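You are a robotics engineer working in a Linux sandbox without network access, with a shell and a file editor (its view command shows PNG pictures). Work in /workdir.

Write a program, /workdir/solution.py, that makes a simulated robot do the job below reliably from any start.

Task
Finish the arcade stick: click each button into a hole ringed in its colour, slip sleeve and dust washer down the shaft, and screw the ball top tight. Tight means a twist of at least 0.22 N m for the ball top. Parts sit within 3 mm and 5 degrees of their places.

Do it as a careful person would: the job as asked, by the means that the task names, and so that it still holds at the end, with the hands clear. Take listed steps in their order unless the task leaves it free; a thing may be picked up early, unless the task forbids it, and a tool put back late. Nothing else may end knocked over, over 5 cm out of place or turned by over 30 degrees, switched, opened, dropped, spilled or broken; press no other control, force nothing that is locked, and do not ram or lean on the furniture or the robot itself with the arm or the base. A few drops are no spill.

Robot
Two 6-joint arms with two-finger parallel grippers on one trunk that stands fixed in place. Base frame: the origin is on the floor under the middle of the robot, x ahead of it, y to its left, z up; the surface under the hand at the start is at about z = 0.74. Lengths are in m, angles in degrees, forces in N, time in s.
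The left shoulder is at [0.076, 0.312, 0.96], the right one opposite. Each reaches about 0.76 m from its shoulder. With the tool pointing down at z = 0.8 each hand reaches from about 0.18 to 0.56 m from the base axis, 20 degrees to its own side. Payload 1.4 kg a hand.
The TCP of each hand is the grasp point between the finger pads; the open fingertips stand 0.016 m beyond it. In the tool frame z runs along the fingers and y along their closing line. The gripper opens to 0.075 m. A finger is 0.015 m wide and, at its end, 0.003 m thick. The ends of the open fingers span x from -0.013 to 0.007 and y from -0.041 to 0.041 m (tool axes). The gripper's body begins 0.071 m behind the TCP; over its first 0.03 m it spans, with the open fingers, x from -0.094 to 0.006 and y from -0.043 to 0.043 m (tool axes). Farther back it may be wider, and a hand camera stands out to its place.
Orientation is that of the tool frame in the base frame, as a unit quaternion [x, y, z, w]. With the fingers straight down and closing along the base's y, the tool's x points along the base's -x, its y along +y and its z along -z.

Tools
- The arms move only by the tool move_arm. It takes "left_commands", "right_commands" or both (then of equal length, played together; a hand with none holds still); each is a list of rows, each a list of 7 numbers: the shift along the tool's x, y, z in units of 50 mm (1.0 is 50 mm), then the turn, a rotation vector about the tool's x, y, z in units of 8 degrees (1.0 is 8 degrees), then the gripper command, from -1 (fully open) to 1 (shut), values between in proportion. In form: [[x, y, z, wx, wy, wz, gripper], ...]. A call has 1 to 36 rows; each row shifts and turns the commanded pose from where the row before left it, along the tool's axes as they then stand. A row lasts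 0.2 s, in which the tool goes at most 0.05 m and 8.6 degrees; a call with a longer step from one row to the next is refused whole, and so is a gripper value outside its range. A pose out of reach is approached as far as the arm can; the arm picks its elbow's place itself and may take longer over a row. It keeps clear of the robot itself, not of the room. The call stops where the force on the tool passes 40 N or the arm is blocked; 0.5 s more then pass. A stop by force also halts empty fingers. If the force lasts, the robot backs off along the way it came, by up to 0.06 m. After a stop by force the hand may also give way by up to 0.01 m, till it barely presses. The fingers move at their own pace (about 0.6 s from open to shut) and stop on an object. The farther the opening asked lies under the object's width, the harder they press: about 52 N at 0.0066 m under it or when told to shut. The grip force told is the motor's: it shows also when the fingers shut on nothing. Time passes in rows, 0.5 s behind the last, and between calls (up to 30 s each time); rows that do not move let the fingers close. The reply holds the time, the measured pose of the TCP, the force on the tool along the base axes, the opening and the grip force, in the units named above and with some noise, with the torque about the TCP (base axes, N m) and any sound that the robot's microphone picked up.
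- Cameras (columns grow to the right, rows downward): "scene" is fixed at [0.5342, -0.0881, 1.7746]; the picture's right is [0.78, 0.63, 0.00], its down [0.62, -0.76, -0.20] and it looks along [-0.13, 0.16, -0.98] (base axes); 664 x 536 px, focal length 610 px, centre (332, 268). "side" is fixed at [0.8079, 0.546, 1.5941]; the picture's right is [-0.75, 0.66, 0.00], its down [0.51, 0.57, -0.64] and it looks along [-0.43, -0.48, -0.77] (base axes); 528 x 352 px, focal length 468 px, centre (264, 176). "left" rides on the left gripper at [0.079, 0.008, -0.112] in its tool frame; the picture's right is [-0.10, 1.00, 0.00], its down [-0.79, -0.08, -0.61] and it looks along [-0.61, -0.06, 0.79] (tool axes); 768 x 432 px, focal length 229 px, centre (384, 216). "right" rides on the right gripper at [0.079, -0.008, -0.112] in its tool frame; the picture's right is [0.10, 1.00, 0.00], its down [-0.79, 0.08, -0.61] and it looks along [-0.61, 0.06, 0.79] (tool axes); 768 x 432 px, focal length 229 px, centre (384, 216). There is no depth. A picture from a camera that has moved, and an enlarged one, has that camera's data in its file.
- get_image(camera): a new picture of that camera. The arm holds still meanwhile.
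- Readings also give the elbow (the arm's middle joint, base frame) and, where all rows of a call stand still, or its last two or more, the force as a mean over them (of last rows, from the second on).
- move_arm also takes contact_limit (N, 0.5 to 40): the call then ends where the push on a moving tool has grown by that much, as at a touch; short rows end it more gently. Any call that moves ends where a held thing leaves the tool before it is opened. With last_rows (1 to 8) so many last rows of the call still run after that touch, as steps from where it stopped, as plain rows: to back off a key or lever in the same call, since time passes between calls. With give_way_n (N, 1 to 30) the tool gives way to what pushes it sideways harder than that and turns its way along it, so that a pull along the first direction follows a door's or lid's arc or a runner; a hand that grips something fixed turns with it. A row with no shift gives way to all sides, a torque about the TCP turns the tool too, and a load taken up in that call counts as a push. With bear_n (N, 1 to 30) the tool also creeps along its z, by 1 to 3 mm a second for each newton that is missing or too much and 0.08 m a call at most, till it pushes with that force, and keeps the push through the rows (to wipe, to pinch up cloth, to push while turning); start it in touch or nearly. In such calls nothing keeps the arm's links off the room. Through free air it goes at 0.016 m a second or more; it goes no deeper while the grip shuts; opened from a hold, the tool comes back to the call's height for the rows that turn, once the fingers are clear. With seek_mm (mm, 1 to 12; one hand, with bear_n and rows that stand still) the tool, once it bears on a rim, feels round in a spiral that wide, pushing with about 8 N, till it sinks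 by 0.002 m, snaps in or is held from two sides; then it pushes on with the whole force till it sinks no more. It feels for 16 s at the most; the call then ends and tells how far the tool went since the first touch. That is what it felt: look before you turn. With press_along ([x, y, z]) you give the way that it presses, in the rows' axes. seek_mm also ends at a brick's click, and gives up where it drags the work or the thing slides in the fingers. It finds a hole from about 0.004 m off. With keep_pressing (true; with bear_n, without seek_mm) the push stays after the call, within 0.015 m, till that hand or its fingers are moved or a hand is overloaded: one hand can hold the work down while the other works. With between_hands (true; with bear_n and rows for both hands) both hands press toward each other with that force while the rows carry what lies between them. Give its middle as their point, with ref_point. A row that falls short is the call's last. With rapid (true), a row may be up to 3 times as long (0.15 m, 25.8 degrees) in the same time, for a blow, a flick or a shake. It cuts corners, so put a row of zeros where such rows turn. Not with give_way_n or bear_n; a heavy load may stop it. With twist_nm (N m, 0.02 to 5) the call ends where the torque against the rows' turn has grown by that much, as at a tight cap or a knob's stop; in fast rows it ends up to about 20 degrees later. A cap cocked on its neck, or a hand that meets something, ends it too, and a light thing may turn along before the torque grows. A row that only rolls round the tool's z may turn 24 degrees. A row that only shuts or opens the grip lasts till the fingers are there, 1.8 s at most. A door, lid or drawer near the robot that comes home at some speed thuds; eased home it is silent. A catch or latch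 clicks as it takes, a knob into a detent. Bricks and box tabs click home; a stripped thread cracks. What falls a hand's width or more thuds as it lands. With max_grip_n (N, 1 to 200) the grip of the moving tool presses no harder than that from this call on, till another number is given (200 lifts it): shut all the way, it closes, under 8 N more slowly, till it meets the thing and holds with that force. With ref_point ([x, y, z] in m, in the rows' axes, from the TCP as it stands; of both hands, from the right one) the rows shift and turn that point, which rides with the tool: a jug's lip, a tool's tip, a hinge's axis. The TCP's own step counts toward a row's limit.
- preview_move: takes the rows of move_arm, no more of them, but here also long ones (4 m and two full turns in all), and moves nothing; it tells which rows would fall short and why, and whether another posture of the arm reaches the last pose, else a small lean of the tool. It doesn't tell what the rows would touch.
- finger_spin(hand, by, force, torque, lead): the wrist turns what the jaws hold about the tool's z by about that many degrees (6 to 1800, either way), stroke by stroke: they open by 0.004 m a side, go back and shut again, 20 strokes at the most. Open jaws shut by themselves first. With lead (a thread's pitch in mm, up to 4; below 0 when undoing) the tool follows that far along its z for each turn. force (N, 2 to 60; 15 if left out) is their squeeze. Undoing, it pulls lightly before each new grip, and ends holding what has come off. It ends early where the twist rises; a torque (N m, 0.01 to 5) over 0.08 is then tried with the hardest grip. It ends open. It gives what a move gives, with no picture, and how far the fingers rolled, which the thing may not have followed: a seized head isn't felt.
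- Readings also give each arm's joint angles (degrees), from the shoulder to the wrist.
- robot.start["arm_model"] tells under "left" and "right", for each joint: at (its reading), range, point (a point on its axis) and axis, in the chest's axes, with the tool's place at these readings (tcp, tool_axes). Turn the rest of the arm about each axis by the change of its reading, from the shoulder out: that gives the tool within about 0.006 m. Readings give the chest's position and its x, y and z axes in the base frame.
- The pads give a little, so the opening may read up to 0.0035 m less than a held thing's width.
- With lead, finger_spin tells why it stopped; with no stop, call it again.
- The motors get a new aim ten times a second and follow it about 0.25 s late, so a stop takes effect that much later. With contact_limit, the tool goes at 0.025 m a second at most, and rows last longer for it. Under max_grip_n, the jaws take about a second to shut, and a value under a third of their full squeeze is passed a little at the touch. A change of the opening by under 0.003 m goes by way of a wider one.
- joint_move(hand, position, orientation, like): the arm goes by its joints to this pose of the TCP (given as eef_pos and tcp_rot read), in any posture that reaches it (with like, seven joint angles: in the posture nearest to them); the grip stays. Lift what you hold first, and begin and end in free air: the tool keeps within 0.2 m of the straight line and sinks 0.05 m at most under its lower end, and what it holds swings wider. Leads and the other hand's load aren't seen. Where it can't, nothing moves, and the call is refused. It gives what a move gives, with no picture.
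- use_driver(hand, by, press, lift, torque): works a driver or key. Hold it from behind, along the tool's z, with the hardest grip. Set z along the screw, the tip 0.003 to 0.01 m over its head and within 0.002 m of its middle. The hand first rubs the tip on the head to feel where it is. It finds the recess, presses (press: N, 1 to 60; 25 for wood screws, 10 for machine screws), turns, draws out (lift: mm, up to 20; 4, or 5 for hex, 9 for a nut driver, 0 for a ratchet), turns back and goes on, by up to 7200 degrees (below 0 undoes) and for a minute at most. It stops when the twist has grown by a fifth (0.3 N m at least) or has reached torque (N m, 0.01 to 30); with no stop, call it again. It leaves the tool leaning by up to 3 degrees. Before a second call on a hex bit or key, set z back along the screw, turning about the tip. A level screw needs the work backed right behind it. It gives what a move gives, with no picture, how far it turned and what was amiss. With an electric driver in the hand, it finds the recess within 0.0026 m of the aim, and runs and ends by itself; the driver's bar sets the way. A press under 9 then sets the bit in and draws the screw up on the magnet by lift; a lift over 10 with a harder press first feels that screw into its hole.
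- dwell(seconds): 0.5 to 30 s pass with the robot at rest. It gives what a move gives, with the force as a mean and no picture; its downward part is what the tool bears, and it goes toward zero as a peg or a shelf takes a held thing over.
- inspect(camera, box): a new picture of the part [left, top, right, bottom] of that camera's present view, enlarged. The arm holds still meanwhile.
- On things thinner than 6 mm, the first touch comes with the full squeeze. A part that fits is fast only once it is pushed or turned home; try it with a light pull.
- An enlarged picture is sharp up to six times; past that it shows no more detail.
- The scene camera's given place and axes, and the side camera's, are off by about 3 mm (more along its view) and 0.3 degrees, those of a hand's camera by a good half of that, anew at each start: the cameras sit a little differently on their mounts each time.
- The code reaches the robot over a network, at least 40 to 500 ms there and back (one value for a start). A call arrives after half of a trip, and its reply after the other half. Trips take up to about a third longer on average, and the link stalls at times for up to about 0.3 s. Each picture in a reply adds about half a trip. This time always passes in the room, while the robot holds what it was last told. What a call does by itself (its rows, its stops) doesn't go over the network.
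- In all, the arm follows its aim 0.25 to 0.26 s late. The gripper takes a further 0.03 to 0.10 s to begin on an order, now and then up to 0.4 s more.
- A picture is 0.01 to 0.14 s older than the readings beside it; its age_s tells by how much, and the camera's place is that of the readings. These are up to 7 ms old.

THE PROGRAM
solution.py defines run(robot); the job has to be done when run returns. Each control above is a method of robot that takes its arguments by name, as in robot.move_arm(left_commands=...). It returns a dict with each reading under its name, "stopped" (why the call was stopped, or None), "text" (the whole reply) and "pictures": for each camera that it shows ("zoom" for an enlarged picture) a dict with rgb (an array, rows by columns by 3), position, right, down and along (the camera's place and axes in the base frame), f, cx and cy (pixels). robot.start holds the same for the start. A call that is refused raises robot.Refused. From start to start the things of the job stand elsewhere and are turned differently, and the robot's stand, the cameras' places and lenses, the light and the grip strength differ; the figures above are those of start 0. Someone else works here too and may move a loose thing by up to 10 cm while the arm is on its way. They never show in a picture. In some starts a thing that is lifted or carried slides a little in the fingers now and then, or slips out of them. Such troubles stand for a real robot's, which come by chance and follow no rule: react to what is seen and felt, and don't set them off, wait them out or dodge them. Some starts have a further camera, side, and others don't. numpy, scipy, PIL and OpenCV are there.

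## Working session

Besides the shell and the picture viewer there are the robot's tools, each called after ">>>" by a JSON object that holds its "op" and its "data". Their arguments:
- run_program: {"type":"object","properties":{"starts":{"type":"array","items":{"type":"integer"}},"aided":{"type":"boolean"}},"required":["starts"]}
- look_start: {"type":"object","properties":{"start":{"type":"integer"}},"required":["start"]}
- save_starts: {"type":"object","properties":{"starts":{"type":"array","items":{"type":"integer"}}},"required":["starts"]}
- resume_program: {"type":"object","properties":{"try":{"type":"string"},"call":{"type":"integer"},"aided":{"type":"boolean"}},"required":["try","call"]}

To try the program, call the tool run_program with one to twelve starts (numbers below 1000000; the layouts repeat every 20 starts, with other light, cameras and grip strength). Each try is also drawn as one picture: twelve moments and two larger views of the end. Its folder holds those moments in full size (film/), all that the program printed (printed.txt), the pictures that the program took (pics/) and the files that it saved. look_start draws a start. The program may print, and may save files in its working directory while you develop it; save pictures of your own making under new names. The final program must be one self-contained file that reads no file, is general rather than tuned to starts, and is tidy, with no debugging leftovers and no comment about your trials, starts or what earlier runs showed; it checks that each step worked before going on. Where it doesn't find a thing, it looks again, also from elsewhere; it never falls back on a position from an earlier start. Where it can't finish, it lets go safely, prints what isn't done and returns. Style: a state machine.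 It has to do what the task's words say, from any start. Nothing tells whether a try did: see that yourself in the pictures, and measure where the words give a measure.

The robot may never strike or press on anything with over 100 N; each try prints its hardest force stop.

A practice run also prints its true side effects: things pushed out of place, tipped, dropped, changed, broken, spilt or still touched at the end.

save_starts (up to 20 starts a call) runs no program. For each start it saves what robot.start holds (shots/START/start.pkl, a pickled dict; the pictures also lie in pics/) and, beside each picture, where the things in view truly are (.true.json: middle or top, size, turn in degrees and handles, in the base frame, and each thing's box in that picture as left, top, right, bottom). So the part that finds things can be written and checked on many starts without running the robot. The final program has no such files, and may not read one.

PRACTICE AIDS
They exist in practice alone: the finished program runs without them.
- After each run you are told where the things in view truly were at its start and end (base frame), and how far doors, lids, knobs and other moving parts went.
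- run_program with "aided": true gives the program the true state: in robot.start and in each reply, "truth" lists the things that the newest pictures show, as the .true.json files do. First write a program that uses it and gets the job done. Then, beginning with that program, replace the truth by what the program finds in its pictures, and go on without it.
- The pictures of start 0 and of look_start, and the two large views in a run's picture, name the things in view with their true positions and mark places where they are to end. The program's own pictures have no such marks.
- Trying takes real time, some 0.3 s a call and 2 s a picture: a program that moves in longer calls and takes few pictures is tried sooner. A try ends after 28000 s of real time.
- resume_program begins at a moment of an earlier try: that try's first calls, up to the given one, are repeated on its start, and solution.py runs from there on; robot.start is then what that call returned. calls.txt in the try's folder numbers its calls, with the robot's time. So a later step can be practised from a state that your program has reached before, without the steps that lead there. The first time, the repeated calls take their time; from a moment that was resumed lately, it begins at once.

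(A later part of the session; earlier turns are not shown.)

```bash
cd /workdir && cat src/b_hand.py && sed -n 262,282p src/c_job.py && cat src/z_dev.py
```

```text
# ---------------------------------------------------------------------------------- hands

TIP = np.array([7.0, 0.0, 16.0])
LEAST_BEND = 48
MOST_LAG = 14


class Trouble(Exception):
    """A step didn't work."""


def tool_rotation(heading, lean):
    """Fingers down with a level closing line, their tips leaning toward the heading."""
    return turn(UP * heading) @ turn([0, -lean, 0]) @ np.diag([-1.0, 1.0, -1.0])


def placed(rotation, tool_point, target):
    """The pose of that rotation which brings a point of the tool to the target."""
    return frame(rotation, target - rotation @ tool_point)


def finger_thickness(z):
    return np.interp(z, (-50, -10, 16), (24, 7.5, 3))


def gripper_points(opening):
    """Points on the skin of the fingers, the gripper's body and its camera, in the tool's frame."""
    points = [(x, y, -71) for x in (6, -44, -94) for y in (-43, 0, 43)]
    points += [(79 + x, y, -100) for x in (-15, 15) for y in (-22, 22)]
    for z in np.linspace(16, -56, 13):
        flank, thick = -4 - 0.78 * (16 - z), finger_thickness(z)
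        points += [(x, side * (opening / 2 + y), z) for side in (-1, 1)
                   for x, y in ((7, 0), (7, thick), (flank / 2, thick / 2 + 2), (flank, 3))]
    return np.array(points, float)


class Hand:
    """One arm with its gripper and camera. Its poses are in the case frame.

    read is what the motors tell and aim what they were told, both in the base frame. The true tool
    lies off the reading by offset and tilt, and by skew, which turns with the wrist.
    """

    def __init__(self, robot, side):
        self.robot, self.side, self.sign = robot, side, 1 if side == "left" else -1
        self.base = np.eye(4)
        self.offset, self.tilt, self.skew = np.zeros(3), np.eye(3), np.zeros(3)
        self.take(robot.start)
        self.aim = self.read.copy()
        self.order = self.opening
        self.mount = inverse(self.read) @ View(robot.start["pictures"][side]).pose
        self.eye = self.mount.copy()
        self.calibrated = self.located = self.parked = False
        self.heard, self.wide = "", None

        model = robot.start["arm_model"][side]
        chest = frame(np.array(robot.start["chest axes"]).T, 1000 * np.array(robot.start["chest position"]))
        root, shoulder, _, elbow, wrist = apply(chest, 1000 * np.array(model["point"][:5]))
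        self.root = np.append(root[:2], shoulder[2])
        self.shoulder_offset = length(shoulder - self.root)
        self.links = length(elbow - shoulder), length(wrist - elbow)
        self.wrist = apply(inverse(self.read), wrist)

    @property
    def told(self):
        return self.base @ self.read @ shift(self.skew)

    @property
    def pose(self):
        return frame(self.tilt @ self.told[:3, :3], self.told[:3, 3] + self.offset)

    @pose.setter
    def pose(self, seen):
        self.offset, self.tilt = seen[:3, 3] - self.told[:3, 3], seen[:3, :3] @ self.told[:3, :3].T

    @property
    def camera(self):
        return self.pose @ self.eye

    def take(self, reply):
        rotation = Rotation.from_quat(reply[self.side + "_tcp_rot"]).as_matrix()
        self.read = frame(rotation, 1000 * np.array(reply[self.side + "_eef_pos"]))
        self.opening = 1000 * reply[self.side + "_grip_width"]
        self.force = np.array(reply[self.side + "_contact_force"])
        self.torque = np.array(reply[self.side + "_torque"])
        self.reply = reply

    def heading(self, point):
        """The direction in which the arm stretches out to a point."""
        x, y, _ = point - apply(self.base, self.root)
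        return np.degrees(np.arctan2(y, x))

    def bend(self, pose):
        """The elbow's bend at a tool pose. A nearly straight arm can't hold still."""
        x, y, z = apply(pose, self.wrist) - apply(self.base, self.root)
        upper, lower = self.links
        cosine = ((np.hypot(x, y) - self.shoulder_offset) ** 2 + z * z - upper ** 2 - lower ** 2) / (2 * upper * lower)
        return np.degrees(np.arccos(np.clip(cosine, -1, 1)))

    def rows_to(self, aim, pace, pivot=(0, 0, 0)):
        """Rows that carry a point of the tool straight to where it is at the new aim."""
        start, way = self.aim, apply(aim, pivot) - apply(self.aim, pivot)
        swing = turn_vector(aim[:3, :3] @ start[:3, :3].T)
        count = int(max(length(way) / pace, length(swing) / 8)) + 1
        rows = []
        for share in np.arange(1, count + 1) / count:
            pose = placed(turn(swing * share) @ start[:3, :3], pivot, apply(start, pivot) + way * share)
            step, self.aim = inverse(self.aim) @ pose, pose
            rows += self.still_rows(1)
            rows[-1][:6] = (*(step[:3, 3] / 50).tolist(), *(turn_vector(step[:3, :3]) / 8).tolist())
        return rows

    def still_rows(self, count, opening=None):
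        if opening is not None:
            self.order = opening
        return [[0.0] * 6 + [float(np.clip(1 - self.order / 37.5, -1, 1))] for _ in range(count)]

    def play(self, rows, **options):
        """Runs rows and tells whether all were carried out. If not, the aim is taken from the readings."""
        self.parked, self.heard = False, ""
        for first in range(0, len(rows), 36):
            self.take(self.robot.move_arm(**{self.side + "_commands": rows[first:first + 36]}, **options))
            self.heard += " ".join(line for line in self.reply["text"].splitlines() if line.startswith("heard"))
            if self.reply["stopped"] or "out of reach" in self.reply["text"]:
                self.aim = self.read.copy()
                return False
        return True

    def aim_for(self, pose):
        return inverse(self.base) @ frame(self.tilt.T @ pose[:3, :3], pose[:3, 3] - self.offset) @ shift(-self.skew)

    def lag(self):
        """How far the tool is from its aim, in the case's axes."""
        return self.base[:3, :3] @ (self.read - self.aim)[:3, 3]

    def go(self, *poses, opening=None, pace=35, pivot=(0, 0, 0), **options):
        self.still_rows(0, opening)
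        return self.play([row for pose in poses for row in self.rows_to(self.aim_for(pose), pace, pivot)], **options)

    def push(self, offset, pace=10):
        """Shifts the aim from where it is now."""
        return self.play(self.rows_to(shift(self.base[:3, :3].T @ offset) @ self.aim, pace))

    def twist(self, degrees, tool_point):
        """Turns the aim about the upright through a point of the tool and waits for the arm."""
        aim = turn_about(apply(self.aim, tool_point + self.skew), UP * degrees) @ self.aim
        return self.play(self.rows_to(aim, 10, tool_point) + self.still_rows(2))

    def nudge(self, goal, tool_point, gain=0.9):
        """Adds what is missing to the goal to the aim, which overcomes the joints' friction step by step."""
        if length(self.lag()) > MOST_LAG:
            raise Trouble("something holds the hand up")
        to_base = self.base[:3, :3].T
        swing = turn_vector(goal[:3, :3] @ self.pose[:3, :3].T)
        miss = apply(goal, tool_point) - apply(self.pose, tool_point)
        aim = turn_about(apply(self.aim, tool_point), to_base @ swing * gain * (length(swing) > 0.8)) @ self.aim
        return self.play(self.rows_to(shift(to_base @ miss * gain) @ aim, 6, tool_point))

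    def grip(self, opening, **options):
        self.play(self.still_rows(1, opening), **options)

    def picture(self, point=None, radius=None):
        """The camera's picture, or an enlarged one of what lies within a radius of a point of the tool's frame."""
        if point is None:
            view = View(self.robot.get_image(camera=self.side)["pictures"][self.side])
            self.wide = view.focal, view.centre, view.size
        else:
            view = zoomed(self.robot, self.side, *self.wide, apply(inverse(self.eye), point), radius)
        self.read = view.pose @ inverse(self.mount)
        view.hidden = self.covers(self.opening)
        return view

    def covers(self, opening):
        """A test of which points of the camera's frame lie behind the fingers or the gripper's body."""
        eye = self.eye.copy()

        def hidden(points):
            sight = points @ eye[:3, :3].T
            share = (TIP[0] - eye[0, 3]) / np.minimum(sight[:, 0], -1e-6)
            _, y, z = (eye[:3, 3] + sight * share[:, None]).T
            out = np.abs(y) - opening / 2
            finger = (z < TIP[2] + 1.5) & (out > -0.4 - 0.1 * np.maximum(8 - z, 0)) & (out < finger_thickness(z) + 1.5)
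            return (share < 1) & (finger | (z < -60))
        return hidden

    def calibrate(self):
        """Measures where the camera sits against the fingertips, which have to be over a bright ground."""
        self.picture()
        to_camera, sightings = inverse(self.mount), []
        for opening in (75, 20):
            self.grip(opening)
            view = self.picture(TIP, 45)
            for side in (-1, 1):
                tip = TIP + (0, side * (self.opening / 2 + 1.7), 0)
                sightings.append((view, tip, find_fingertip(view, apply(to_camera, tip))))
        if any(pixel is None for _, _, pixel in sightings):
            return False
        result = least_squares(lambda offset: np.concatenate(
            [view.project(apply(to_camera, tip + offset)) - pixel for view, tip, pixel in sightings]), np.zeros(3))
        self.calibrated = np.abs(result.fun).max() < 1.6 and length(result.x) < 12
        if self.calibrated:
            self.eye = shift(-result.x) @ self.mount
        return self.calibrated


def zoomed(robot, camera, focal, centre, size, point, radius):
    """An enlarged picture of what lies within a radius of a point of the camera's frame."""
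    half = size * np.clip(radius * focal / point[2] / size[1], 1 / 12, 1 / 2)
    pixel = np.clip(centre + focal * point[:2] / point[2], half, size - half)
    box = [int(round(value)) for value in (*(pixel - half), *(pixel + half))]
    return View(robot.inspect(camera=camera, box=box)["pictures"]["zoom"])


def find_fingertip(view, expected):
    """The pixel of the end of the dark finger that rises into the picture, before wood, near an expected point."""
    scale = view.focal / expected[2]
    pixel = view.project(expected) + (0, 4 * scale)
    for reach in (12, 6):
        corner = np.maximum(pixel - reach * scale, 0).astype(int)
        (left, top), (right, bottom) = corner, (corner + 2 * reach * scale).astype(int)
        patch = cv2.GaussianBlur(view.rgb[top:bottom, left:right] @ np.float32([1, 0, -0.4]), (0, 0), 1)
        patch = np.clip(cv2.resize(patch, None, fx=4, fy=4, interpolation=cv2.INTER_CUBIC), 0, 255).astype(np.uint8)
        count, labels = cv2.connectedComponents(cv2.threshold(patch, 0, 1, cv2.THRESH_BINARY_INV + cv2.THRESH_OTSU)[1])
        along_bottom = np.bincount(labels[-1], minlength=count)
        along_bottom[0] = 0
        rows, columns = np.nonzero(labels == along_bottom.argmax())
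        if not along_bottom.any() or rows.min() == 0:
            return None
        end = rows < rows.min() + 4 * 1.2 * scale
        pixel = corner + np.array([columns[end].mean() + 0.5, rows.min()]) / 4
    return pixel
        places = [(part.grip_point + UP * 30, 0), (seat.point + UP * (seat.gate + seat.kind.grip_z + 12), 0)]
        if seat.kind is BALL:
            places += [(seat.point + UP * 45, swing) for swing in (-45, 45)]
        for lean in range(10, 47):
            if all(hand.bend(placed(tool_rotation(hand.heading(point) + swing, lean), seat.kind.pad, point))
                   >= LEAST_BEND - max(lean - 30, 0) for point, swing in places):
                return lean
        return None

    def ways(self, seats):
        """Pairs seats with loose parts so that the arms stretch least: hand, part, seat and lean of each pair."""
        efforts, ways = np.full((len(seats), len(self.loose)), 1e6), {}
        for (row, seat), (column, part), hand in product(enumerate(seats), enumerate(self.loose), self.hands):
            lean = self.least_lean(hand, part, seat) if part.kind is seat.kind else None
            if lean is not None:
                effort = lean ** 2 + 150 * (part.centre[1] * hand.sign < 0) + length(part.centre - seat.point) ** 2 / 1000
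                if effort < efforts[row, column]:
                    efforts[row, column], ways[row, column] = effort, (hand, part, seat, lean)
        return [ways[pair] for pair in zip(*linear_sum_assignment(efforts)) if pair in ways]

    def over_seat(self, tool_point, height, swing=0):


# ======================= DEV HARNESS (not part of the final program) =======================
import pickle as _pk, time as _tm, traceback as _tb, os as _os
np.set_printoptions(suppress=True, linewidth=200, precision=2)
_LOG = []
_N = [0]
def _f(v): return '(' + ' '.join('%.1f' % x for x in v) + ')'
class _Rob:
    def __init__(s, r): s._r = r; s.start = r.start; s.Refused = r.Refused
    def __getattr__(s, name):
        fn = getattr(s._r, name)
        def call(**k):
            _N[0] += 1
            r = fn(**k)
            for p in (r.get('pictures') or {}).values(): p['n'] = _N[0]; p['cam'] = k.get('camera')
            return r
        return call
_vi = View.__init__
def _vinit(s, p):
    _vi(s, p); s.n = p.get('n'); s.cam = p.get('cam'); s.meta = {k: v for k, v in p.items() if k != 'rgb'}
View.__init__ = _vinit
_JOB = [None]
def _ctx():
    j = _JOB[0]; h = j and j.hand
    return dict(eye=h and h.eye.copy(), opening=h and h.opening, held=j and j.held, pose=h and h.pose, filled=[i for i, x in enumerate(HOLES) if j and any(x is y for y in j.filled)])
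_fp = fit_part
def fit_part(view, kind, guess, *a, **k):
    r = _fp(view, kind, guess, *a, **k); c = _ctx()
    _LOG.append(dict(t='part', n=view.n, cam=view.cam, meta=view.meta, kind=kind.name, guess=guess, a=a, k=k, r=r and tuple(r), **c))
    if view.cam in ('left', 'right') and not _QUIET[0]:
        print('    #%s fit %s' % (view.n, kind.name), r and '%.2f tool%s ax%s moved%s' % (r.share, _f(apply(c['eye'] @ r.pose, UP * kind.grip_z)), _f((c['eye'] @ r.pose)[:2, 2] * 57.3), _f(c['eye'][:3, :3] @ (apply(r.pose, middle(kind)) - apply(guess, middle(kind))))))
    return r
_QUIET = [False]
_fpan = fit_panel
def fit_panel(view, guess, filled, pivot, *a, **k):
    r = _fpan(view, guess, filled, pivot, *a, **k); c = _ctx()
    _LOG.append(dict(t='panel', n=view.n, cam=view.cam, meta=view.meta, guess=guess, pivot=pivot, a=a, r=r and tuple(r), **c))
    j = _JOB[0]; ft = ''
    if r and j.held is not None: ft = ' FOOT' + _f((inverse(r.pose) @ inverse(c['eye']) @ j.held)[:3, 3] - j.seat.point) + _f((inverse(r.pose) @ inverse(c['eye']) @ j.held)[:2, 2] * 57.3)
    print('    #%s pnp' % view.n, r and '%d %.2f jump%s %.1f%s' % (r.count, r.share, _f(apply(inverse(r.pose), pivot) - apply(inverse(guess), pivot)), length(turn_vector(r.pose[:3, :3] @ guess[:3, :3].T)), ft))
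    return r
_tk = Hand.take
def _take(s, r):
    _tk(s, r)
    if hasattr(s, 'aim'):
        extra = [l for l in r['text'].split('\n') if not l.startswith(('left_', 'right_', 'chest', 'time')) and 'allow a turn' not in l and l and 'of its own' not in l]
        q = r[s.side + '_joint angles']
        print('  #%d %.0fs %s at%s lag%s %.1f F%s Tz %.2f w %.1f elb %.0f' % (_N[0], r['time'], s.side[0], _f(s.pose[:3, 3]), _f(s.lag()), length(turn_vector(s.read[:3, :3] @ s.aim[:3, :3].T)), _f(s.force), s.torque[2], s.opening, q[3]), r['stopped'] or '', extra or '')
Hand.take = _take
_cal = Hand.calibrate
def _calibrate(s):
    r = _cal(s); print('    calib', s.side, r, _f((s.mount - s.eye)[:3, 3])); return r
Hand.calibrate = _calibrate
_sp = Job.see_placed
def _see_placed(s, h):
    r = _sp(s, h); print('    placed', h, '->', r); return r
Job.see_placed = _see_placed
_KINDS = {k.name: k for k in [*BUTTONS.values(), SLEEVE, WASHER, BALL]}
_CONST = [*_KINDS.values(), *HOLES, *BUTTON_SEATS, *SHAFT_SEATS]
class _P(_pk.Pickler):
    def persistent_id(s, o):
        if isinstance(o, _Rob): return ('robot',)
        if isinstance(o, (tuple, Seat)):
            for i, c in enumerate(_CONST):
                if o is c: return ('const', i)
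        if isinstance(o, type) and o.__name__ in ('Job', 'Hand', 'Part', 'Grasp', 'Seat'): return ('cls', o.__name__)
        if isinstance(o, View): return ('none',)
def _snap(job, name):
    _os.makedirs('snap', exist_ok=True)
    for h in job.hands: h.reply = {k: v for k, v in h.reply.items() if k != 'pictures'}
    with open('snap/%04d.pkl' % _N[0], 'wb') as f: _P(f).dump((job, name))
def _load(path, rob):
    class U(_pk.Unpickler):
        def persistent_load(s, p): return rob if p[0] == 'robot' else _CONST[p[1]] if p[0] == 'const' else globals()[p[1]] if p[0] == 'cls' else None
    return U(open(path, 'rb')).load()
def _wrap(name):
    fn = getattr(Job, name)
    def st(s):
        _JOB[0] = s
        try: _snap(s, name)
        except Exception as e: print('snap failed', e)
        print('== #%d %s' % (_N[0], name), s.seat and s.seat.kind.name, s.hand and s.hand.side, s.seat and _f(s.seat.point[:2]), 'lean', s.lean, 'swing', s.swing, 'tries', s.tries)
        r = fn(s)
        if name == 'gauge': print('    skew', s.hand.skew)
        if name in ('survey', 'search'): print('    case', s.case is not None and _f(s.case[:3, 3]), [(p.kind.name[:5], _f(p.pose[:3, 3]), round(angle_between(p.pose[:3, 2], UP))) for p in s.loose])
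        return r
    st.__name__ = name
    setattr(Job, name, st)
_FIRST = Job.survey.__code__.co_firstlineno
for _name, _fn in list(vars(Job).items()):
    if hasattr(_fn, '__code__') and _fn.__code__.co_firstlineno >= _FIRST and _fn.__code__.co_argcount == 1: _wrap(_name)
_run = run
def run(robot):
    rob = _Rob(robot); t0 = _tm.time()
    try:
        if DEV.get('resume'):
            _N[0] = DEV['resume'][1]
            job, name = _load('/workdir/runs/%s/snap/%04d.pkl' % DEV['resume'], rob); _JOB[0] = job
            state = getattr(job, DEV.get('state', name))
            if 'hook' in DEV: state = DEV['hook'](job) or state
            if hasattr(job, 'work'): job.work(state)
            else:
                while state: state = state()
        else:
            if 'init' in DEV:
                ini = Job.__init__
                def init(s, r): ini(s, r); DEV['init'](s)
                Job.__init__ = init
            _run(rob)
    except Exception: print(_tb.format_exc())
    finally:
        _pk.dump(_LOG, open('log.pkl', 'wb')); print('END calls', _N[0], 'wall %.0f' % (_tm.time() - t0)); print('\n' * 3000)
DEV = {}
```

```bash
cd /workdir && cat src/a_vision.py
```

```text
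"""Finish the arcade stick: ten buttons, the shaft sleeve, the dust washer and the ball top.

Lengths are in mm, angles in degrees and poses are 4x4 matrices. The case frame has its origin in
the middle of the panel's face, x away from the robot, y to the left and z up. The arms' readings
are too coarse for the fits, so every fine move is steered by the hand cameras: the printed rings
tell where a hand is, and a part's outline tells where it lies or how it sits in the fingers.
"""
from collections import Counter, namedtuple
from dataclasses import dataclass
from itertools import product

import cv2
import numpy as np
from scipy.optimize import least_squares, linear_sum_assignment
from scipy.spatial.transform import Rotation

# ---------------------------------------------------------------------------------- the kit

PANEL_HEIGHT = 798.0
STRAIGHT_AHEAD = (450, 0, PANEL_HEIGHT)  # the middle of where the case is looked for, in the base frame
TABLE_Z, BOARD_Z = -58.0, -50.0
CASE_HALF, BOARD_HALF = np.array([92.5, 140.0]), np.array([100.0, 278.0])
SHAFT = np.array([-6.0, 85.0, 0.0])
SHAFT_TOP, SHOULDER_TOP = 34.0, 25.0
SHAFT_CIRCLE = (34.55, 36.25)
RING_WIDTH = 5.3
SEATED_Z = -20.0

# A shape is a stack of convex turned pieces, each given by its corners (radius, height) from below.
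# grip_z is the height on the part at which it is gripped, pad where that lies in the tool's frame,
# and gap the room left on either side of it as the fingers come down.
Kind = namedtuple("Kind", "name colour shape width height grip_z pad gap")


def button_kind(colour, radius):
    shape = [[(radius - 2.05, 0), (radius - 0.3, 2.55), (radius - 0.3, 20.1)],
             [(radius + 1.65, 20.1), (radius + 1.65, 22.6), (radius + 0.9, 23.6)],
             [(radius - 3.1, 23.6), (radius - 3.1, 26.6), (radius - 3.45, 27.15)]]
    return Kind(colour + " button", colour, shape, 2 * radius + 3.2, 27.5, 21.5, (1, 0, 10), 7)


BUTTONS = {colour: button_kind(colour, 12 if colour == "white" else 15)
           for colour in ("red", "yellow", "blue", "green", "white")}
SLEEVE = Kind("sleeve", "grey", [[(7, 0), (7, 26)]], 14, 26, 19, (1, 0, 9), 8)
WASHER = Kind("dust washer", "orange", [[(19, 0), (19, 2)]], 38, 2, 1, (1, 0, 11.5), 6)
BALL = Kind("ball top", "orange", [[(17.5 * np.cos(a), 15.5 + 17.5 * np.sin(a)) for a in np.linspace(-1.09, 1.55, 24)]],
            35, 33, 15.5, (-1, 0, 7), 4)
KINDS = (*BUTTONS.values(), WASHER, BALL, SLEEVE)

Hole = namedtuple("Hole", "colour centre radius")
HOLES = [Hole(colour, np.array([x, y, 0.0]), 11.6 if colour == "white" else 14.6) for colour, x, y in (
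    ("red", 4, 12), ("yellow", 18, -28), ("blue", 18, -68), ("green", 12, -108), ("green", -42, 12),
    ("blue", -28, -28), ("red", -28, -68), ("yellow", -34, -108), ("white", 66, -48), ("white", 66, -92))]

# Weights on red, green and blue that make a colour stand out from wood and from the dark panel.
CONTRAST = {"red": (1, -0.6, -0.4), "green": (-0.6, 1, -0.4), "blue": (-0.6, -0.4, 1),
            "yellow": (0.3, 0.7, -1), "orange": (1, -0.6, -0.4), "white": (-0.2, 0.2, 1)}

# ---------------------------------------------------------------------------------- geometry

UP = np.array([0.0, 0.0, 1.0])


def frame(rotation=np.eye(3), origin=(0, 0, 0)):
    pose = np.eye(4)
    pose[:3, :3], pose[:3, 3] = rotation, origin
    return pose


def shift(offset):
    return frame(origin=offset)


def raised(pose, height):
    return shift(UP * max(height - pose[2, 3], 0)) @ pose


def inverse(pose):
    return frame(pose[:3, :3].T, -pose[:3, :3].T @ pose[:3, 3])


def apply(pose, points):
    return np.asarray(points, float) @ pose[:3, :3].T + pose[:3, 3]


def turn(degrees):
    return Rotation.from_rotvec(degrees, degrees=True).as_matrix()


def turn_vector(rotation):
    return Rotation.from_matrix(rotation).as_rotvec(degrees=True)


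def turn_about(point, degrees):
    rotation = turn(degrees)
    return frame(rotation, point - rotation @ point)


def unit(vectors):
    return vectors / np.maximum(np.linalg.norm(vectors, axis=-1, keepdims=True), 1e-9)


def length(vector):
    return float(np.linalg.norm(vector))


def angle_between(a, b):
    return float(np.degrees(np.arccos(np.clip(unit(a) @ unit(b), -1, 1))))


def circle(count):
    angles = np.arange(count) * 2 * np.pi / count
    return np.stack([np.cos(angles), np.sin(angles), 0 * angles], 1)


def middle(kind):
    return UP * kind.height / 2


def behind_piece(points, eye, piece, margin):
    """Whether the sight lines to the points pass through the cylinder that holds a turned piece."""
    radius, bottom, top = max(piece)[0] + margin, piece[0][1] - margin, piece[-1][1] + margin
    ray = eye - points
    a = (ray[:, :2] ** 2).sum(1) + 1e-9
    b = (ray[:, :2] * points[:, :2]).sum(1)
    root = b * b - a * ((points[:, :2] ** 2).sum(1) - radius ** 2)
    half = np.sqrt(np.maximum(root, 0))
    rise = np.where(np.abs(ray[:, 2]) < 1e-9, 1e-9, ray[:, 2])
    low, high = (bottom - points[:, 2]) / rise, (top - points[:, 2]) / rise
    enter = np.maximum(np.maximum((-b - half) / a, np.minimum(low, high)), 0)
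    leave = np.minimum(np.minimum((-b + half) / a, np.maximum(low, high)), 1)
    return (root > 0) & (enter < leave)


def behind_part(points, eye, kind, pose, margin):
    points, eye = apply(inverse(pose), points), apply(inverse(pose), eye)
    return np.any([behind_piece(points, eye, piece, margin) for piece in kind.shape], 0)


def behind_case(points, eye):
    """Whether the sight lines to points of the case frame pass through the panel."""
    crossings = eye + (points - eye) * eye[2] / np.maximum(eye[2] - points[:, 2:], 1e-6)
    return (points[:, 2] < -0.5) & (np.abs(crossings[:, :2]) < CASE_HALF + 2).all(1)


def piece_outline(piece, eye, count):
    """Rows of azimuth, radius, height and the normal's elevation along a convex piece's outline."""
    corners = np.array(piece, float)
    faces = np.diff(corners, axis=0)
    elevations = np.concatenate([[-np.pi / 2], np.arctan2(-faces[:, 0], faces[:, 1]), [np.pi / 2]])
    distance, bearing = np.hypot(eye[0], eye[1]) + 1e-9, np.arctan2(eye[1], eye[0])
    around = (np.arange(count) + 0.5) * 2 * np.pi / count
    rows = []
    for (radius, height), low, high in zip(corners, elevations, elevations[1:]):
        grazing = np.arctan((radius - distance * np.cos(around)) / (eye[2] - height + 1e-9))
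        rows += [(bearing + a, radius, height, e) for a, e in zip(around, grazing) if low < e <= high]
    spacing = 2 * np.pi * max(corners[:, 0].max(), 10) / count * length(eye) / distance
    for start, face, elevation in zip(corners, faces, elevations[1:]):
        cosine = (start[0] - np.tan(elevation) * (eye[2] - start[1])) / distance
        steps = round(length(face) / spacing) if abs(cosine) < 1 else 0
        rows += [(bearing + side * np.arccos(cosine), *(start + face * (step + 0.5) / steps), elevation)
                 for step in range(steps) for side in (-1, 1)]
    return np.array(rows).reshape(-1, 4)


def silhouette(shape, eye, count):
    """Points on the outlines of a shape's pieces seen from the eye, with the surface's normals there."""
    points, normals = [], []
    for piece in shape:
        azimuth, radius, height, elevation = piece_outline(piece, eye, count).T[:, :, None]
        radial = np.hstack([np.cos(azimuth), np.sin(azimuth), 0 * azimuth])
        rim = radial * radius + UP * height
        free = np.ones(len(rim), bool)
        for other in shape:
            if other is not piece:
                free &= ~behind_piece(rim, eye, other, 0.1)
        points.append(rim[free])
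        normals.append((radial * np.cos(elevation) + UP * np.sin(elevation))[free])
    return np.vstack(points), np.vstack(normals)


# ---------------------------------------------------------------------------------- pictures

def ramp(value, low, high):
    return np.clip((value - low) / (high - low), 0, 1)


def sample(image, pixels):
    grid = (pixels - 0.5).astype(np.float32).reshape(-1, pixels.shape[-2], 2)
    values = cv2.remap(image, grid, None, cv2.INTER_LINEAR, borderMode=cv2.BORDER_CONSTANT)
    return values.reshape(pixels.shape[:-1] + image.shape[2:])


class View:
    """A picture with its camera. hidden tells which points, in the camera's frame, are covered."""

    def __init__(self, picture):
        self.rgb = np.asarray(picture["rgb"], np.float32)
        self.focal = float(picture["f"])
        self.centre = np.array([picture["cx"], picture["cy"]], float)
        self.size = np.array(self.rgb.shape[1::-1], float)
        axes = np.array([picture["right"], picture["down"], picture["along"]], float).T
        self.pose = frame(Rotation.from_matrix(axes).as_matrix(), 1000 * np.array(picture["position"]))
        self.hidden = lambda points: np.zeros(len(points), bool)
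        self.masks, self.slant = {}, None

    def project(self, points):
        return self.centre + self.focal * points[..., :2] / np.maximum(points[..., 2:], 1)

    def ray(self, pixel):
        return np.append((pixel - self.centre) / self.focal, 1)

    def shows(self, points, border=3):
        pixels = self.project(points)
        framed = ((pixels > border) & (pixels < self.size - border)).all(-1)
        return framed & (points[:, 2] > 20) & ~self.hidden(points)

    def mask(self, colour):
        """How much each pixel looks like the colour, from 0 to 1."""
        if not self.masks:
            soft = cv2.GaussianBlur(self.rgb, (0, 0), 0.7)
            red, green, blue = np.moveaxis(np.log(soft + 4), 2, 0)
            warm, sunny = red - green, green - blue
            self.masks = {
                "red": ramp(warm - 0.9 * sunny, 0.12, 0.4),
                "green": ramp(np.minimum(-warm, sunny), 0.1, 0.3),
                "blue": ramp(-sunny, 0.08, 0.28),
                "yellow": ramp(sunny - 2 * np.abs(warm - 0.15), 0.6, 0.85),
                "orange": ramp(warm, 0.36, 0.5) * ramp(sunny - 0.6 * warm, 0, 0.2),
                "pale": ramp(np.abs(sunny - 0.05) + np.abs(warm), 0.5, 0.3)}
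            self.masks["white"] = self.masks["pale"] * ramp(soft[..., 2], 60, 90)
            self.masks["grey"] = self.masks["pale"] * ramp(soft[..., 2], 45, 75)
        return self.masks[colour]

    def sharpness(self, angle):
        """How sharp an edge each pixel lies on, from 0 to 1, across a direction in the picture."""
        if self.slant is None:
            soft = cv2.GaussianBlur(self.rgb, (0, 0), 0.8)
            self.slant = [cv2.Sobel(soft, -1, dx, 1 - dx, scale=1 / 8) for dx in (1, 0)]
        across, along = (np.linalg.norm(self.slant[0] * np.float32(np.cos(a)) + self.slant[1] * np.float32(np.sin(a)), axis=2)
                         for a in (angle, angle + np.pi / 2))
        sharp = np.maximum(across - along - 0.6 * cv2.blur(across, (9, 9)), 0)
        return sharp / (sharp + 1.5)

    def steps_across(self, pixels, normals, reach):
        """Offsets along each normal and the change of red, green and blue at each of them."""
        offsets = np.arange(-int(2 * reach) - 3, int(2 * reach) + 4) / 2
        line, along = pixels[:, None] + offsets[:, None] * normals[:, None], normals[:, None, ::-1] * (1, -1)
        profile = sum(sample(self.rgb, line + along * side) for side in (-1, 0, 1)) / 3
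        fall = profile[:, :-2] - profile[:, 2:]
        return offsets[2:-2], (fall[:, :-2] + 2 * fall[:, 1:-1] + fall[:, 2:]) / 4

    def edges(self, pixels, normals, weights, reach):
        """Along each normal, the offset of the strongest edge, and whether there is one.

        With weights it is a fall of that mix of red, green and blue, else any change.
        """
        offsets, fall = self.steps_across(pixels, normals, reach)
        fall = np.linalg.norm(fall, axis=2) if weights is None else (fall * weights[:, None]).sum(2)
        peak, row = np.clip(fall.argmax(1), 1, len(offsets) - 2), np.arange(len(pixels))
        before, best, after = fall[row, peak - 1], fall[row, peak], fall[row, peak + 1]
        between = np.clip((before - after) / np.minimum(before - 2 * best + after, -1e-6), -2, 2)
        return offsets[peak] + between / 4, (best > 3.5) & (best >= before) & (best >= after)

    def slopes(self, points, normals, pivot):
        """How far edge points move across themselves in the picture with a shift and a turn (radians)."""
        slope = np.column_stack([normals, -(normals * points[:, :2]).sum(1) / points[:, 2]])
        slope *= self.focal / points[:, 2:]
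        return np.hstack([slope, np.cross(points - pivot, slope)])


Fit = namedtuple("Fit", "pose count share")


def visible_edges(view, pose, model):
    """A model's edge points in view, their normals in the picture and their colour weights."""
    points, normals, weights = model(inverse(pose)[:3, 3])
    seen = view.shows(apply(pose, points))
    return points[seen], unit((normals[seen] @ pose[:3, :3].T)[:, :2]), None if weights is None else weights[seen]


def refine(view, pose, model, reaches, pivot, slack_mm, slack_deg, near=0.8):
    """Pulls a model's edges onto the picture's, within ever shorter reaches (pixels).

    pose is the model's in the camera's frame. The slacks are how far it is likely to be off,
    in place and in turn about the pivot. The fit tells how many visible edge points agree.
    """
    stiffness = np.diag([slack_mm ** -2.0] * 3 + [np.radians(slack_deg) ** -2.0] * 3)
    change, agree = np.zeros(6), np.zeros(0, bool)
    for reach in reaches:
        points, normals, weights = visible_edges(view, pose, model)
        if len(points) < 12:
            return Fit(pose, 0, 0.0)
        pixels = view.project(apply(pose, points))
        offsets, found = view.edges(pixels, normals, weights, reach)
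        edges = pixels + offsets[:, None] * normals
        for _ in range(4):
            placed = apply(pose, points)
            misses = ((edges - view.project(placed)) * normals).sum(1)
            trust = found / (1 + (2 * misses / reach) ** 2) ** 2
            slope = view.slopes(placed, normals, pivot)
            step = np.linalg.solve(slope.T @ (slope * trust[:, None]) + stiffness,
                                   slope.T @ (trust * misses) - stiffness @ change)
            pose = shift(step[:3]) @ turn_about(pivot, np.degrees(step[3:])) @ pose
            pivot, change = pivot + step[:3], change + step
        agree = found & (np.abs(misses) < near)
    return Fit(pose, int(agree.sum()), float(agree.mean()))


def panel_model(filled):
    """The edges of the coloured rings and of the circle round the shaft, less what buttons cover."""
    rings = [(hole.centre, (hole.radius, hole.radius + RING_WIDTH), hole.colour) for hole in HOLES]
    rings.append((SHAFT, SHAFT_CIRCLE, "white"))

    def model(eye):
        rims = []
        for centre, radii, colour in rings:
            for radius, side in zip(radii, (-1, 1)):
                radial = circle(int(np.clip(280 * radius / length(eye - centre), 28, 64)))
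                rims.append(np.hstack([centre + radial * radius, radial * side, np.tile(CONTRAST[colour], (len(radial), 1))]))
        points, outward, weights = np.split(np.vstack(rims), 3, axis=1)
        free = np.ones(len(points), bool)
        for hole in filled:
            free &= ~behind_part(points, eye, BUTTONS[hole.colour], shift(hole.centre + UP * SEATED_Z), 1.0)
        return points[free], np.cross(np.cross(UP, outward), eye - points)[free], weights[free]
    return model


def ring_score(view, poses):
    """For many poses of the case at once: how well the rings' colours lie where they should."""
    score = np.zeros(len(poses))
    for hole in HOLES:
        ring = hole.centre + circle(10) * (hole.radius + RING_WIDTH / 2)
        pixels = view.project(np.einsum("nij,pj->npi", poses[:, :3, :3], ring) + poses[:, None, :3, 3])
        score += sample(cv2.GaussianBlur(view.mask(hole.colour), (0, 0), 1.2), pixels).mean(1)
    return score


def search_panel(view, pose, slack_mm, slack_deg):
    """A rough pose of the case near a guess, by rounds of ever closer random tries."""
    random = np.random.default_rng(0)
    for scale in (1, 0.5, 0.25, 0.12):
        pivot = apply(pose, HOLES[2].centre) * (scale < 1)
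        turns = turn(random.normal(size=(4000, 3)) * slack_deg * scale)
        moves = np.tile(np.eye(4), (len(turns), 1, 1))
        moves[1:, :3, :3] = turns[1:]
        moves[1:, :3, 3] = (pivot - turns @ pivot + random.normal(size=(len(turns), 3)) * slack_mm * scale)[1:]
        poses = moves @ pose
        pose = poses[ring_score(view, poses).argmax()]
    return pose


def fit_panel(view, guess, filled, pivot, slack_mm, slack_deg):
    """The case's pose in the camera's frame, or None where too little of the panel shows."""
    model, reaches = panel_model(filled), (6, 4, 3, 2, 1.5)
    fit = refine(view, guess, model, reaches, pivot, slack_mm, slack_deg)
    if fit.count and fit.share < 0.7:
        rough = search_panel(view, guess, slack_mm, slack_deg)
        fit = max(fit, refine(view, rough, model, reaches, pivot, slack_mm, slack_deg), key=lambda f: f.count)
    return fit if fit.count >= 70 and fit.share >= 0.55 else None


def search_part(view, kind, pose, slack_mm):
    """Slides a part's outline over the picture to where the part's colour fills it best."""
    centre = apply(pose, middle(kind))
    points, normals = silhouette(kind.shape, inverse(pose)[:3, 3], 32)
    points = apply(pose, points)
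    seen = view.shows(points)
    if seen.sum() < 8:
        return pose, 0.0
    scale = view.focal / centre[2]
    band = max(1.2, 0.06 * kind.width * scale)
    normals = unit((normals[seen] @ pose[:3, :3].T)[:, :2]) * band
    outline = view.project(points[seen]) - view.project(centre)
    steps = np.arange(-int(slack_mm * scale / band) - 1, int(slack_mm * scale / band) + 2) * band
    places = view.project(centre) + np.stack(np.meshgrid(steps, steps), -1).reshape(-1, 1, 2)
    mask = cv2.GaussianBlur(view.mask(kind.colour), (0, 0), band / 2)
    inside = (2 * sample(mask, places + outline - normals) + sample(mask, places + outline / 2)).mean(1) / 3
    score = inside - sample(mask, places + outline + normals).mean(1)
    near_best = np.maximum(score - score.max() + 0.04, 0)
    near_best *= np.linalg.norm(places[:, 0] - places[score.argmax(), 0], axis=1) < 2.5 * band
    pixel = near_best @ places[:, 0] / near_best.sum()
    return shift(unit(view.ray(pixel)) * length(centre) - centre) @ pose, float(score.max())


def snap_outline(view, pose, model, pivot, across_mm, along_mm, slack_deg):
    """Of many random poses near a rough one, that whose outline runs along the most sharp edges.

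    Glossy parts take on the colour of their surroundings at the rim, so sharpness is what counts.
    """
    random = np.random.default_rng(0)
    for scale in (1, 0.45, 0.2):
        points, normals, _ = visible_edges(view, pose, model)
        if len(points) < 12:
            break
        points, sight = apply(pose, points), unit(pivot)
        tries = random.normal(size=(3000, 6)) * scale
        tries[0] = 0
        tries[:, :3] = tries[:, :3] * across_mm + np.outer(tries[:, :3] @ sight, sight) * (along_mm - across_mm)
        tries[:, 3:] *= np.radians(slack_deg)
        moves = tries @ view.slopes(points, normals, pivot).T
        offsets, fall = view.steps_across(view.project(points), normals, 3 * moves.std() + 4)
        strength = np.linalg.norm(fall, axis=2).astype(np.float32)
        sharp = np.maximum(strength - 0.8 * cv2.blur(strength, (17, 1)), 0)
        sharp = cv2.GaussianBlur(sharp / (sharp + 2.5), (0, 1), max(0.3 * moves.std(), 0.5))
        columns = np.clip(np.rint(2 * (moves - offsets[0])).astype(int), 0, len(offsets) - 1)
        best = tries[sharp[np.arange(len(points)), columns].mean(1).argmax()]
        pose = shift(best[:3]) @ turn_about(pivot, np.degrees(best[3:])) @ pose
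        pivot = pivot + best[:3]
    return pose


def search_edges(view, kind, pose, slack_mm):
    """Slides a part's outline over the picture to where it runs along the most sharp edges, of any colour."""
    centre = apply(pose, middle(kind))
    points, normals, _ = visible_edges(view, pose, lambda eye: (*silhouette(kind.shape, eye, 48), None))
    if len(points) < 12:
        return pose
    spacing = max(0.4 * view.focal / centre[2], 1)
    steps = np.arange(-int(slack_mm / 0.4), int(slack_mm / 0.4) + 1) * spacing
    moves = np.stack(np.meshgrid(steps, steps), -1).reshape(-1, 2)
    sectors = np.rint(np.arctan2(normals[:, 1], normals[:, 0]) * 6 / np.pi).astype(int) % 6
    pixels, score = view.project(apply(pose, points)), 0
    for sector in set(sectors):
        sharp = cv2.GaussianBlur(view.sharpness(sector * np.pi / 6), (0, 0), 0.7 * spacing)
        score += sample(sharp, moves[:, None] + pixels[sectors == sector]).sum(1)
    return shift(unit(view.ray(view.project(centre) + moves[score.argmax()])) * length(centre) - centre) @ pose


def colour_share(view, kind, pose):
    """How much of what lies inside a part's outline has the part's colour."""
    points = apply(pose, silhouette(kind.shape, inverse(pose)[:3, 3], 32)[0])
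    points = 0.75 * points + 0.25 * apply(pose, middle(kind))
    points = points[view.shows(points)]
    colour = "pale" if kind.colour in ("white", "grey") else kind.colour
    return float(sample(view.mask(colour), view.project(points)).mean()) if len(points) else 0.0


def fit_part(view, kind, guess, slack_mm, slack_deg):
    """A part's pose in the camera's frame near a guess, or None where it isn't there."""
    close = view.focal / apply(guess, middle(kind))[2] > 3

    def model(eye):
        return *silhouette(kind.shape, eye, 96 if close else 48), None
    best = None
    for search in (search_edges, lambda *known: search_part(*known)[0]):
        pose = search(view, kind, guess, slack_mm)
        pose = snap_outline(view, pose, model, apply(pose, middle(kind)), 1.0, slack_mm / 2, slack_deg / 2)
        fit = refine(view, pose, model, (2, 1.5, 1.5) if close else (1.5, 1), apply(pose, middle(kind)),
                     slack_mm, slack_deg, near=1.0 if close else 0.6)
        if fit.share > (best.share if best else 0.42) and colour_share(view, kind, fit.pose) > 0.4:
            best = fit
        if best and best.share > 0.8:
            break
    return best


def plan_grid(half_x, half_y, spacing, height):
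    x, y = np.meshgrid(np.arange(-half_x, half_x, spacing), np.arange(-half_y, half_y, spacing), indexing="ij")
    return np.stack([x, y, np.full(x.shape, height)], -1)


def disc_kernel(inner, outer, spacing):
    steps = np.arange(-int(outer / spacing), int(outer / spacing) + 1) * spacing
    radii = np.hypot(*np.meshgrid(steps, steps))
    kernel = ((radii >= inner) & (radii <= outer)).astype(np.float32)
    return kernel / kernel.sum()


def vote_case(view):
    """A rough pose of the case in the base frame: that at which the most rings show in their colours."""
    spacing, hub = 2.0, HOLES[2].centre
    grid = plan_grid(350, 500, spacing, 0.0) + STRAIGHT_AHEAD
    pixels = view.project(apply(inverse(view.pose), grid))
    rings = {hole.colour: cv2.filter2D(sample(view.mask(hole.colour), pixels), -1,
                                       disc_kernel(hole.radius - 0.5, hole.radius + RING_WIDTH + 0.7, spacing))
             for hole in HOLES}

    def best_at(rotation):
        votes = sum(np.roll(rings[hole.colour], np.rint(rotation @ (hub - hole.centre) / spacing)[:2].astype(int), (0, 1))
                    for hole in HOLES)
        return votes.max(), frame(rotation, grid.reshape(-1, 3)[votes.argmax()] - rotation @ hub)
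    return max((best_at(turn(UP * yaw)) for yaw in range(-180, 180, 4)), key=lambda best: best[0])[1]


def find_case(view, filled):
    """The case's pose in the base frame and in the frame of a fixed camera, or None."""
    hub, guess = HOLES[2].centre, inverse(view.pose) @ vote_case(view)
    fit = refine(view, guess, panel_model(filled), (3, 2, 1.5, 1.5), apply(guess, hub), 4, 0.5)
    if fit.count < 105 or fit.share < 0.4:
        return None
    seen = view.pose @ fit.pose
    sight = apply(seen, hub) - view.pose[:3, 3]
    rotation = turn(UP * np.degrees(np.arctan2(seen[1, 0], seen[0, 0])))
    case = frame(rotation, view.pose[:3, 3] + sight * (PANEL_HEIGHT - view.pose[2, 3]) / sight[2] - rotation @ hub)
    level = inverse(view.pose) @ case
    return case, shift(apply(fit.pose, hub) - apply(level, hub)) @ level


def ground(point):
    """The height of what lies under a point of the case frame."""
    if (np.abs(point[:2]) < CASE_HALF).all():
        return 0.0
    return BOARD_Z if (np.abs(point[:2]) < BOARD_HALF).all() else TABLE_Z


def resting(kind, point):
    """The pose of a part that stands upright at a point; on the board the washer lies on its stand."""
    stand = 11 if kind is WASHER and ground(point) == BOARD_Z else 0
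    return shift([point[0], point[1], ground(point) + stand])


def find_loose(view, case, kind, filled):
    """Places in the case frame where something like a loose part shows, each with a score."""
    spacing, radius, found = 2.0, 0.42 * kind.width, []
    for level, (half_x, half_y) in ((BOARD_Z - 4, (280, 460)), (0.0, CASE_HALF)):
        grid = plan_grid(half_x, half_y, spacing, level + max(kind.height / 2, 6))
        cover = sample(view.mask(kind.colour), view.project(apply(case, grid)))
        response = cv2.filter2D(cover, -1, disc_kernel(0, radius, spacing))
        response -= cv2.filter2D(cover, -1, disc_kernel(kind.width, 1.3 * kind.width, spacing))
        peaks = (response > 0.22) & (response == cv2.dilate(response, np.ones((int(radius) | 1,) * 2, np.uint8)))
        for point in grid[peaks][np.argsort(-response[peaks])][:40]:
            if (ground(point) == 0) == (level == 0) and view.shows(apply(case, point[None]))[0]:
                found.append(judge_loose(view, case, kind, point, filled))
    return [(score, point) for score, point in found if score > 0.3]


def judge_loose(view, case, kind, point, filled):
    """How much the patch of colour at a point looks like the part, and where exactly it would stand."""
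    start = resting(kind, point)
    pose, score = search_part(view, kind, case @ start, 6)
    eye, centre = inverse(case)[:3, 3], apply(inverse(case) @ pose, middle(kind))
    centre = eye + (centre - eye) * (apply(start, middle(kind))[2] - eye[2]) / (centre[2] - eye[2])

    def share(colour, radius):
        return sample(view.mask(colour), view.project(apply(case, centre + circle(16) * radius))).mean()
    hollow = (share(kind.colour, 2) + share(kind.colour, 4.5)) / 2 < 0.4
    if kind is not SLEEVE and hollow != (kind is WASHER):
        score = 0.0
    if ground(centre) == TABLE_Z and share("red", 32) > 0.4:
        score = 0.0
    if any(length((taken - centre)[:2]) < 12 for taken in [SHAFT] + [hole.centre for hole in filled]):
        score = 0.0
    return score, resting(kind, centre)[:3, 3]
```

```bash
cd /workdir && ls runs | tail -8 && ls runs/016_start51 && head -60 runs/016_start51/printed.txt
```

```text
015_start48
015_start49
015_start50
015_start51
016_start42
016_start46
016_start49
016_start51
calls.txt
film
film.png
log.pkl
pics
printed.txt
snap
solution.py
== #0 survey None None None lean 0.0 swing 0.0 tries 0
  #1 2s l at(-175.3 386.8 162.0) lag(0.8 0.1 0.0) 0.3 F(1.7 1.5 1.2) Tz -0.03 w 75.0 elb 118  
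  #2 3s r at(-161.8 -394.4 161.7) lag(-0.5 -1.3 -0.3) 0.3 F(1.1 -0.2 -0.3) Tz -0.03 w 75.2 elb 111  
    case (423.7 -51.4 798.0) [('dust ', '(67.0 253.7 -39.0)', 0), ('ball ', '(49.1 175.1 -50.0)', 0), ('sleev', '(64.6 -184.6 -50.0)', 0)]
== #6 plan None None None lean 0.0 swing 0.0 tries 0
  #7 7s r at(-169.0 -404.2 54.8) lag(2.1 -0.9 2.8) 0.5 F(-0.7 -1.2 0.0) Tz 0.05 w 75.2 elb 129  
  #9 9s r at(-169.5 -404.6 54.7) lag(1.6 -1.3 2.7) 0.2 F(0.4 0.5 0.5) Tz 0.01 w 75.2 elb 129  
  #11 11s r at(-170.2 -404.8 53.5) lag(0.9 -1.5 1.5) 0.2 F(0.5 0.0 0.2) Tz 0.02 w 20.2 elb 129  
    calib right True (3.9 -0.9 -4.8)
  #13 14s r at(-51.0 -150.3 109.5) lag(-1.0 -0.3 -0.5) 0.3 F(-1.9 0.2 -0.1) Tz -0.01 w 20.2 elb 116  
    #14 pnp 586 0.99 jump(-1.4 4.6 3.4) 2.6
== #14 approach sleeve right (-6.0 85.0) lean 16 swing 0.0 tries 0
  #15 17s r at(64.5 -183.5 18.6) lag(1.4 1.3 3.6) 0.5 F(1.1 0.1 1.0) Tz -0.02 w 30.3 elb 91  
    #16 pnp 407 0.90 jump(0.7 -0.5 -0.3) 0.3
    #17 fit sleeve None
Setback in approach: the sleeve isn't where it was seen
== #17 retreat sleeve right (-6.0 85.0) lean 16 swing 0 tries 0
  #18 20s r at(64.7 -184.0 17.4) lag(0.9 1.4 2.7) 0.3 F(-0.4 -0.9 1.0) Tz -0.01 w 42.2 elb 91  
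  #19 21s r at(63.5 -183.7 96.5) lag(-1.2 0.3 -3.5) 0.9 F(-2.7 -0.6 -0.4) Tz 0.01 w 42.2 elb 80  
== #19 survey sleeve right (-6.0 85.0) lean 16 swing 0 tries 0
  #20 24s r at(-160.4 -393.9 161.5) lag(0.9 -0.7 -0.5) 0.4 F(1.5 -1.1 -0.2) Tz -0.04 w 42.2 elb 110  
    case (423.7 -51.4 798.0) [('dust ', '(67.0 253.7 -39.0)', 0), ('ball ', '(49.1 175.1 -50.0)', 0), ('sleev', '(81.0 207.7 -50.0)', 0)]
== #24 plan sleeve right (-6.0 85.0) lean 16 swing 0 tries 0
  #25 29s l at(-183.3 396.1 52.5) lag(3.0 -0.4 0.5) 0.6 F(2.3 0.6 -0.3) Tz -0.04 w 75.0 elb 139  
  #27 30s l at(-184.2 396.7 51.8) lag(2.1 0.1 -0.2) 0.4 F(0.5 -0.9 0.0) Tz 0.01 w 75.0 elb 139  
  #29 32s l at(-184.8 396.5 51.4) lag(1.5 -0.1 -0.6) 0.2 F(0.3 -1.1 0.0) Tz 0.01 w 19.9 elb 140  
    calib left True (1.5 1.8 -1.0)
  #31 36s l at(-69.6 31.1 139.3) lag(0.4 1.1 -0.7) 0.7 F(-0.7 1.7 -1.1) Tz 0.02 w 19.9 elb 81  
    #32 pnp 495 0.99 jump(6.9 26.5 -10.9) 7.0
== #32 approach sleeve left (-6.0 85.0) lean 10 swing 0 tries 0
  #33 40s l at(82.0 209.2 17.9) lag(1.5 1.4 2.8) 0.4 F(-0.4 0.4 1.1) Tz -0.01 w 29.8 elb 75  
    #34 pnp 327 0.96 jump(-8.4 -11.4 5.0) 3.6
    #35 fit sleeve 0.93 tool(4.6 11.6 53.6) ax(-7.8 -3.1) moved(2.6 -2.8 -0.3)
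== #35 grasp sleeve left (-6.0 85.0) lean 10 swing 10 tries 0
  #36 43s l at(77.7 203.8 -5.6) lag(1.4 -0.9 3.5) 0.6 F(0.0 -0.3 1.0) Tz 0.00 w 29.8 elb 78  
    #37 fit sleeve 0.90 tool(4.2 2.2 25.5) ax(-9.1 -1.0) moved(-0.2 -0.3 -0.1)
  #38 45s l at(77.4 205.6 -22.5) lag(1.1 -0.9 3.4) 0.6 F(-1.4 0.5 0.6) Tz 0.01 w 29.8 elb 79  
    #39 fit sleeve 0.86 tool(1.1 -1.2 8.9) ax(-8.7 0.2) moved(0.2 -1.3 0.2)
  #40 47s l at(77.1 205.2 -23.0) lag(0.8 -1.3 2.9) 0.5 F(-0.7 0.7 0.2) Tz 0.00 w 12.4 elb 79  
== #40 carry sleeve left (-6.0 85.0) lean 10 swing 10 tries 0
  #41 50s l at(-8.3 85.9 70.0) lag(-1.2 0.1 -3.0) 0.5 F(1.3 -0.7 0.9) Tz -0.02 w 12.4 elb 76  
    #42 fit sleeve 0.97 tool(1.1 -0.1 7.8) ax(-8.4 0.4) moved(0.8 -0.1 -0.3)
== #42 line_up sleeve left (-6.0 85.0) lean 10 swing 10 tries 0
    #43 pnp 567 0.99 jump(4.9 8.8 -2.7) 2.4 FOOT(3.1 10.0 40.7)(-1.7 -1.5)
  #44 53s l at(-3.6 86.9 75.2) lag(0.7 0.8 1.4) 0.4 F(-3.8 2.9 -0.7) Tz -0.06 w 12.4 elb 74  
    #45 pnp 576 1.00 jump(0.6 0.3 0.3) 0.2 FOOT(3.4 2.3 49.2)(-1.1 -0.0)
  #46 55s l at(-5.3 85.9 69.8) lag(1.0 1.5 -0.1) 0.4 F(-2.6 1.5 -0.2) Tz 0.01 w 12.4 elb 74  
    #47 pnp 556 0.99 jump(0.1 0.9 0.0) 0.0 FOOT(0.5 1.0 43.8)(-0.0 -0.0)
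  #48 56s l at(-5.0 85.0 65.9) lag(1.6 0.6 2.6) 0.4 F(1.5 0.5 1.4) Tz 0.00 w 12.4 elb 74  
    #49 pnp 554 0.99 jump(-0.1 -0.1 0.2) 0.0 FOOT(0.9 0.0 39.5)(-0.1 0.0)
  #50 58s l at(-6.1 86.2 63.2) lag(1.4 1.9 2.2) 0.4 F(0.5 0.9 1.0) Tz -0.03 w 12.4 elb 75  
    #51 pnp 547 0.99 jump(-0.1 0.2 -0.2) 0.0 FOOT(-0.3 0.9 36.4)(0.1 -0.1)
    #52 fit sleeve 0.97 tool(1.3 -0.0 7.5) ax(-8.0 0.4) moved(0.2 0.1 -0.3)
  #53 60s l at(-6.3 85.6 62.6) lag(0.9 2.0 2.0) 0.4 F(-1.3 1.6 1.1) Tz -0.02 w 12.4 elb 75  
    #54 pnp 546 1.00 jump(0.6 0.2 0.3) 0.0 FOOT(-0.3 0.6 36.3)(-0.3 0.2)
== #54 insert sleeve left (-6.0 85.0) lean 10 swing 10 tries 0
  #55 62s l at(-4.2 84.0 56.9) lag(2.1 0.8 3.5) 0.5 F(-0.1 0.6 0.4) Tz 0.00 w 12.4 elb 75  
    #56 pnp 545 1.00 jump(-0.1 0.1 0.4) 0.0 FOOT(1.3 -1.4 30.3)(-0.5 0.3)
  #57 63s l at(-6.0 85.4 46.5) lag(1.7 0.6 2.7) 0.5 F(0.0 -0.5 0.2) Tz -0.02 w 12.4 elb 77  
    #58 pnp 527 0.99 jump(-0.4 -0.2 -0.4) 0.1 FOOT(-0.7 0.0 19.8)(-0.4 0.3)
```

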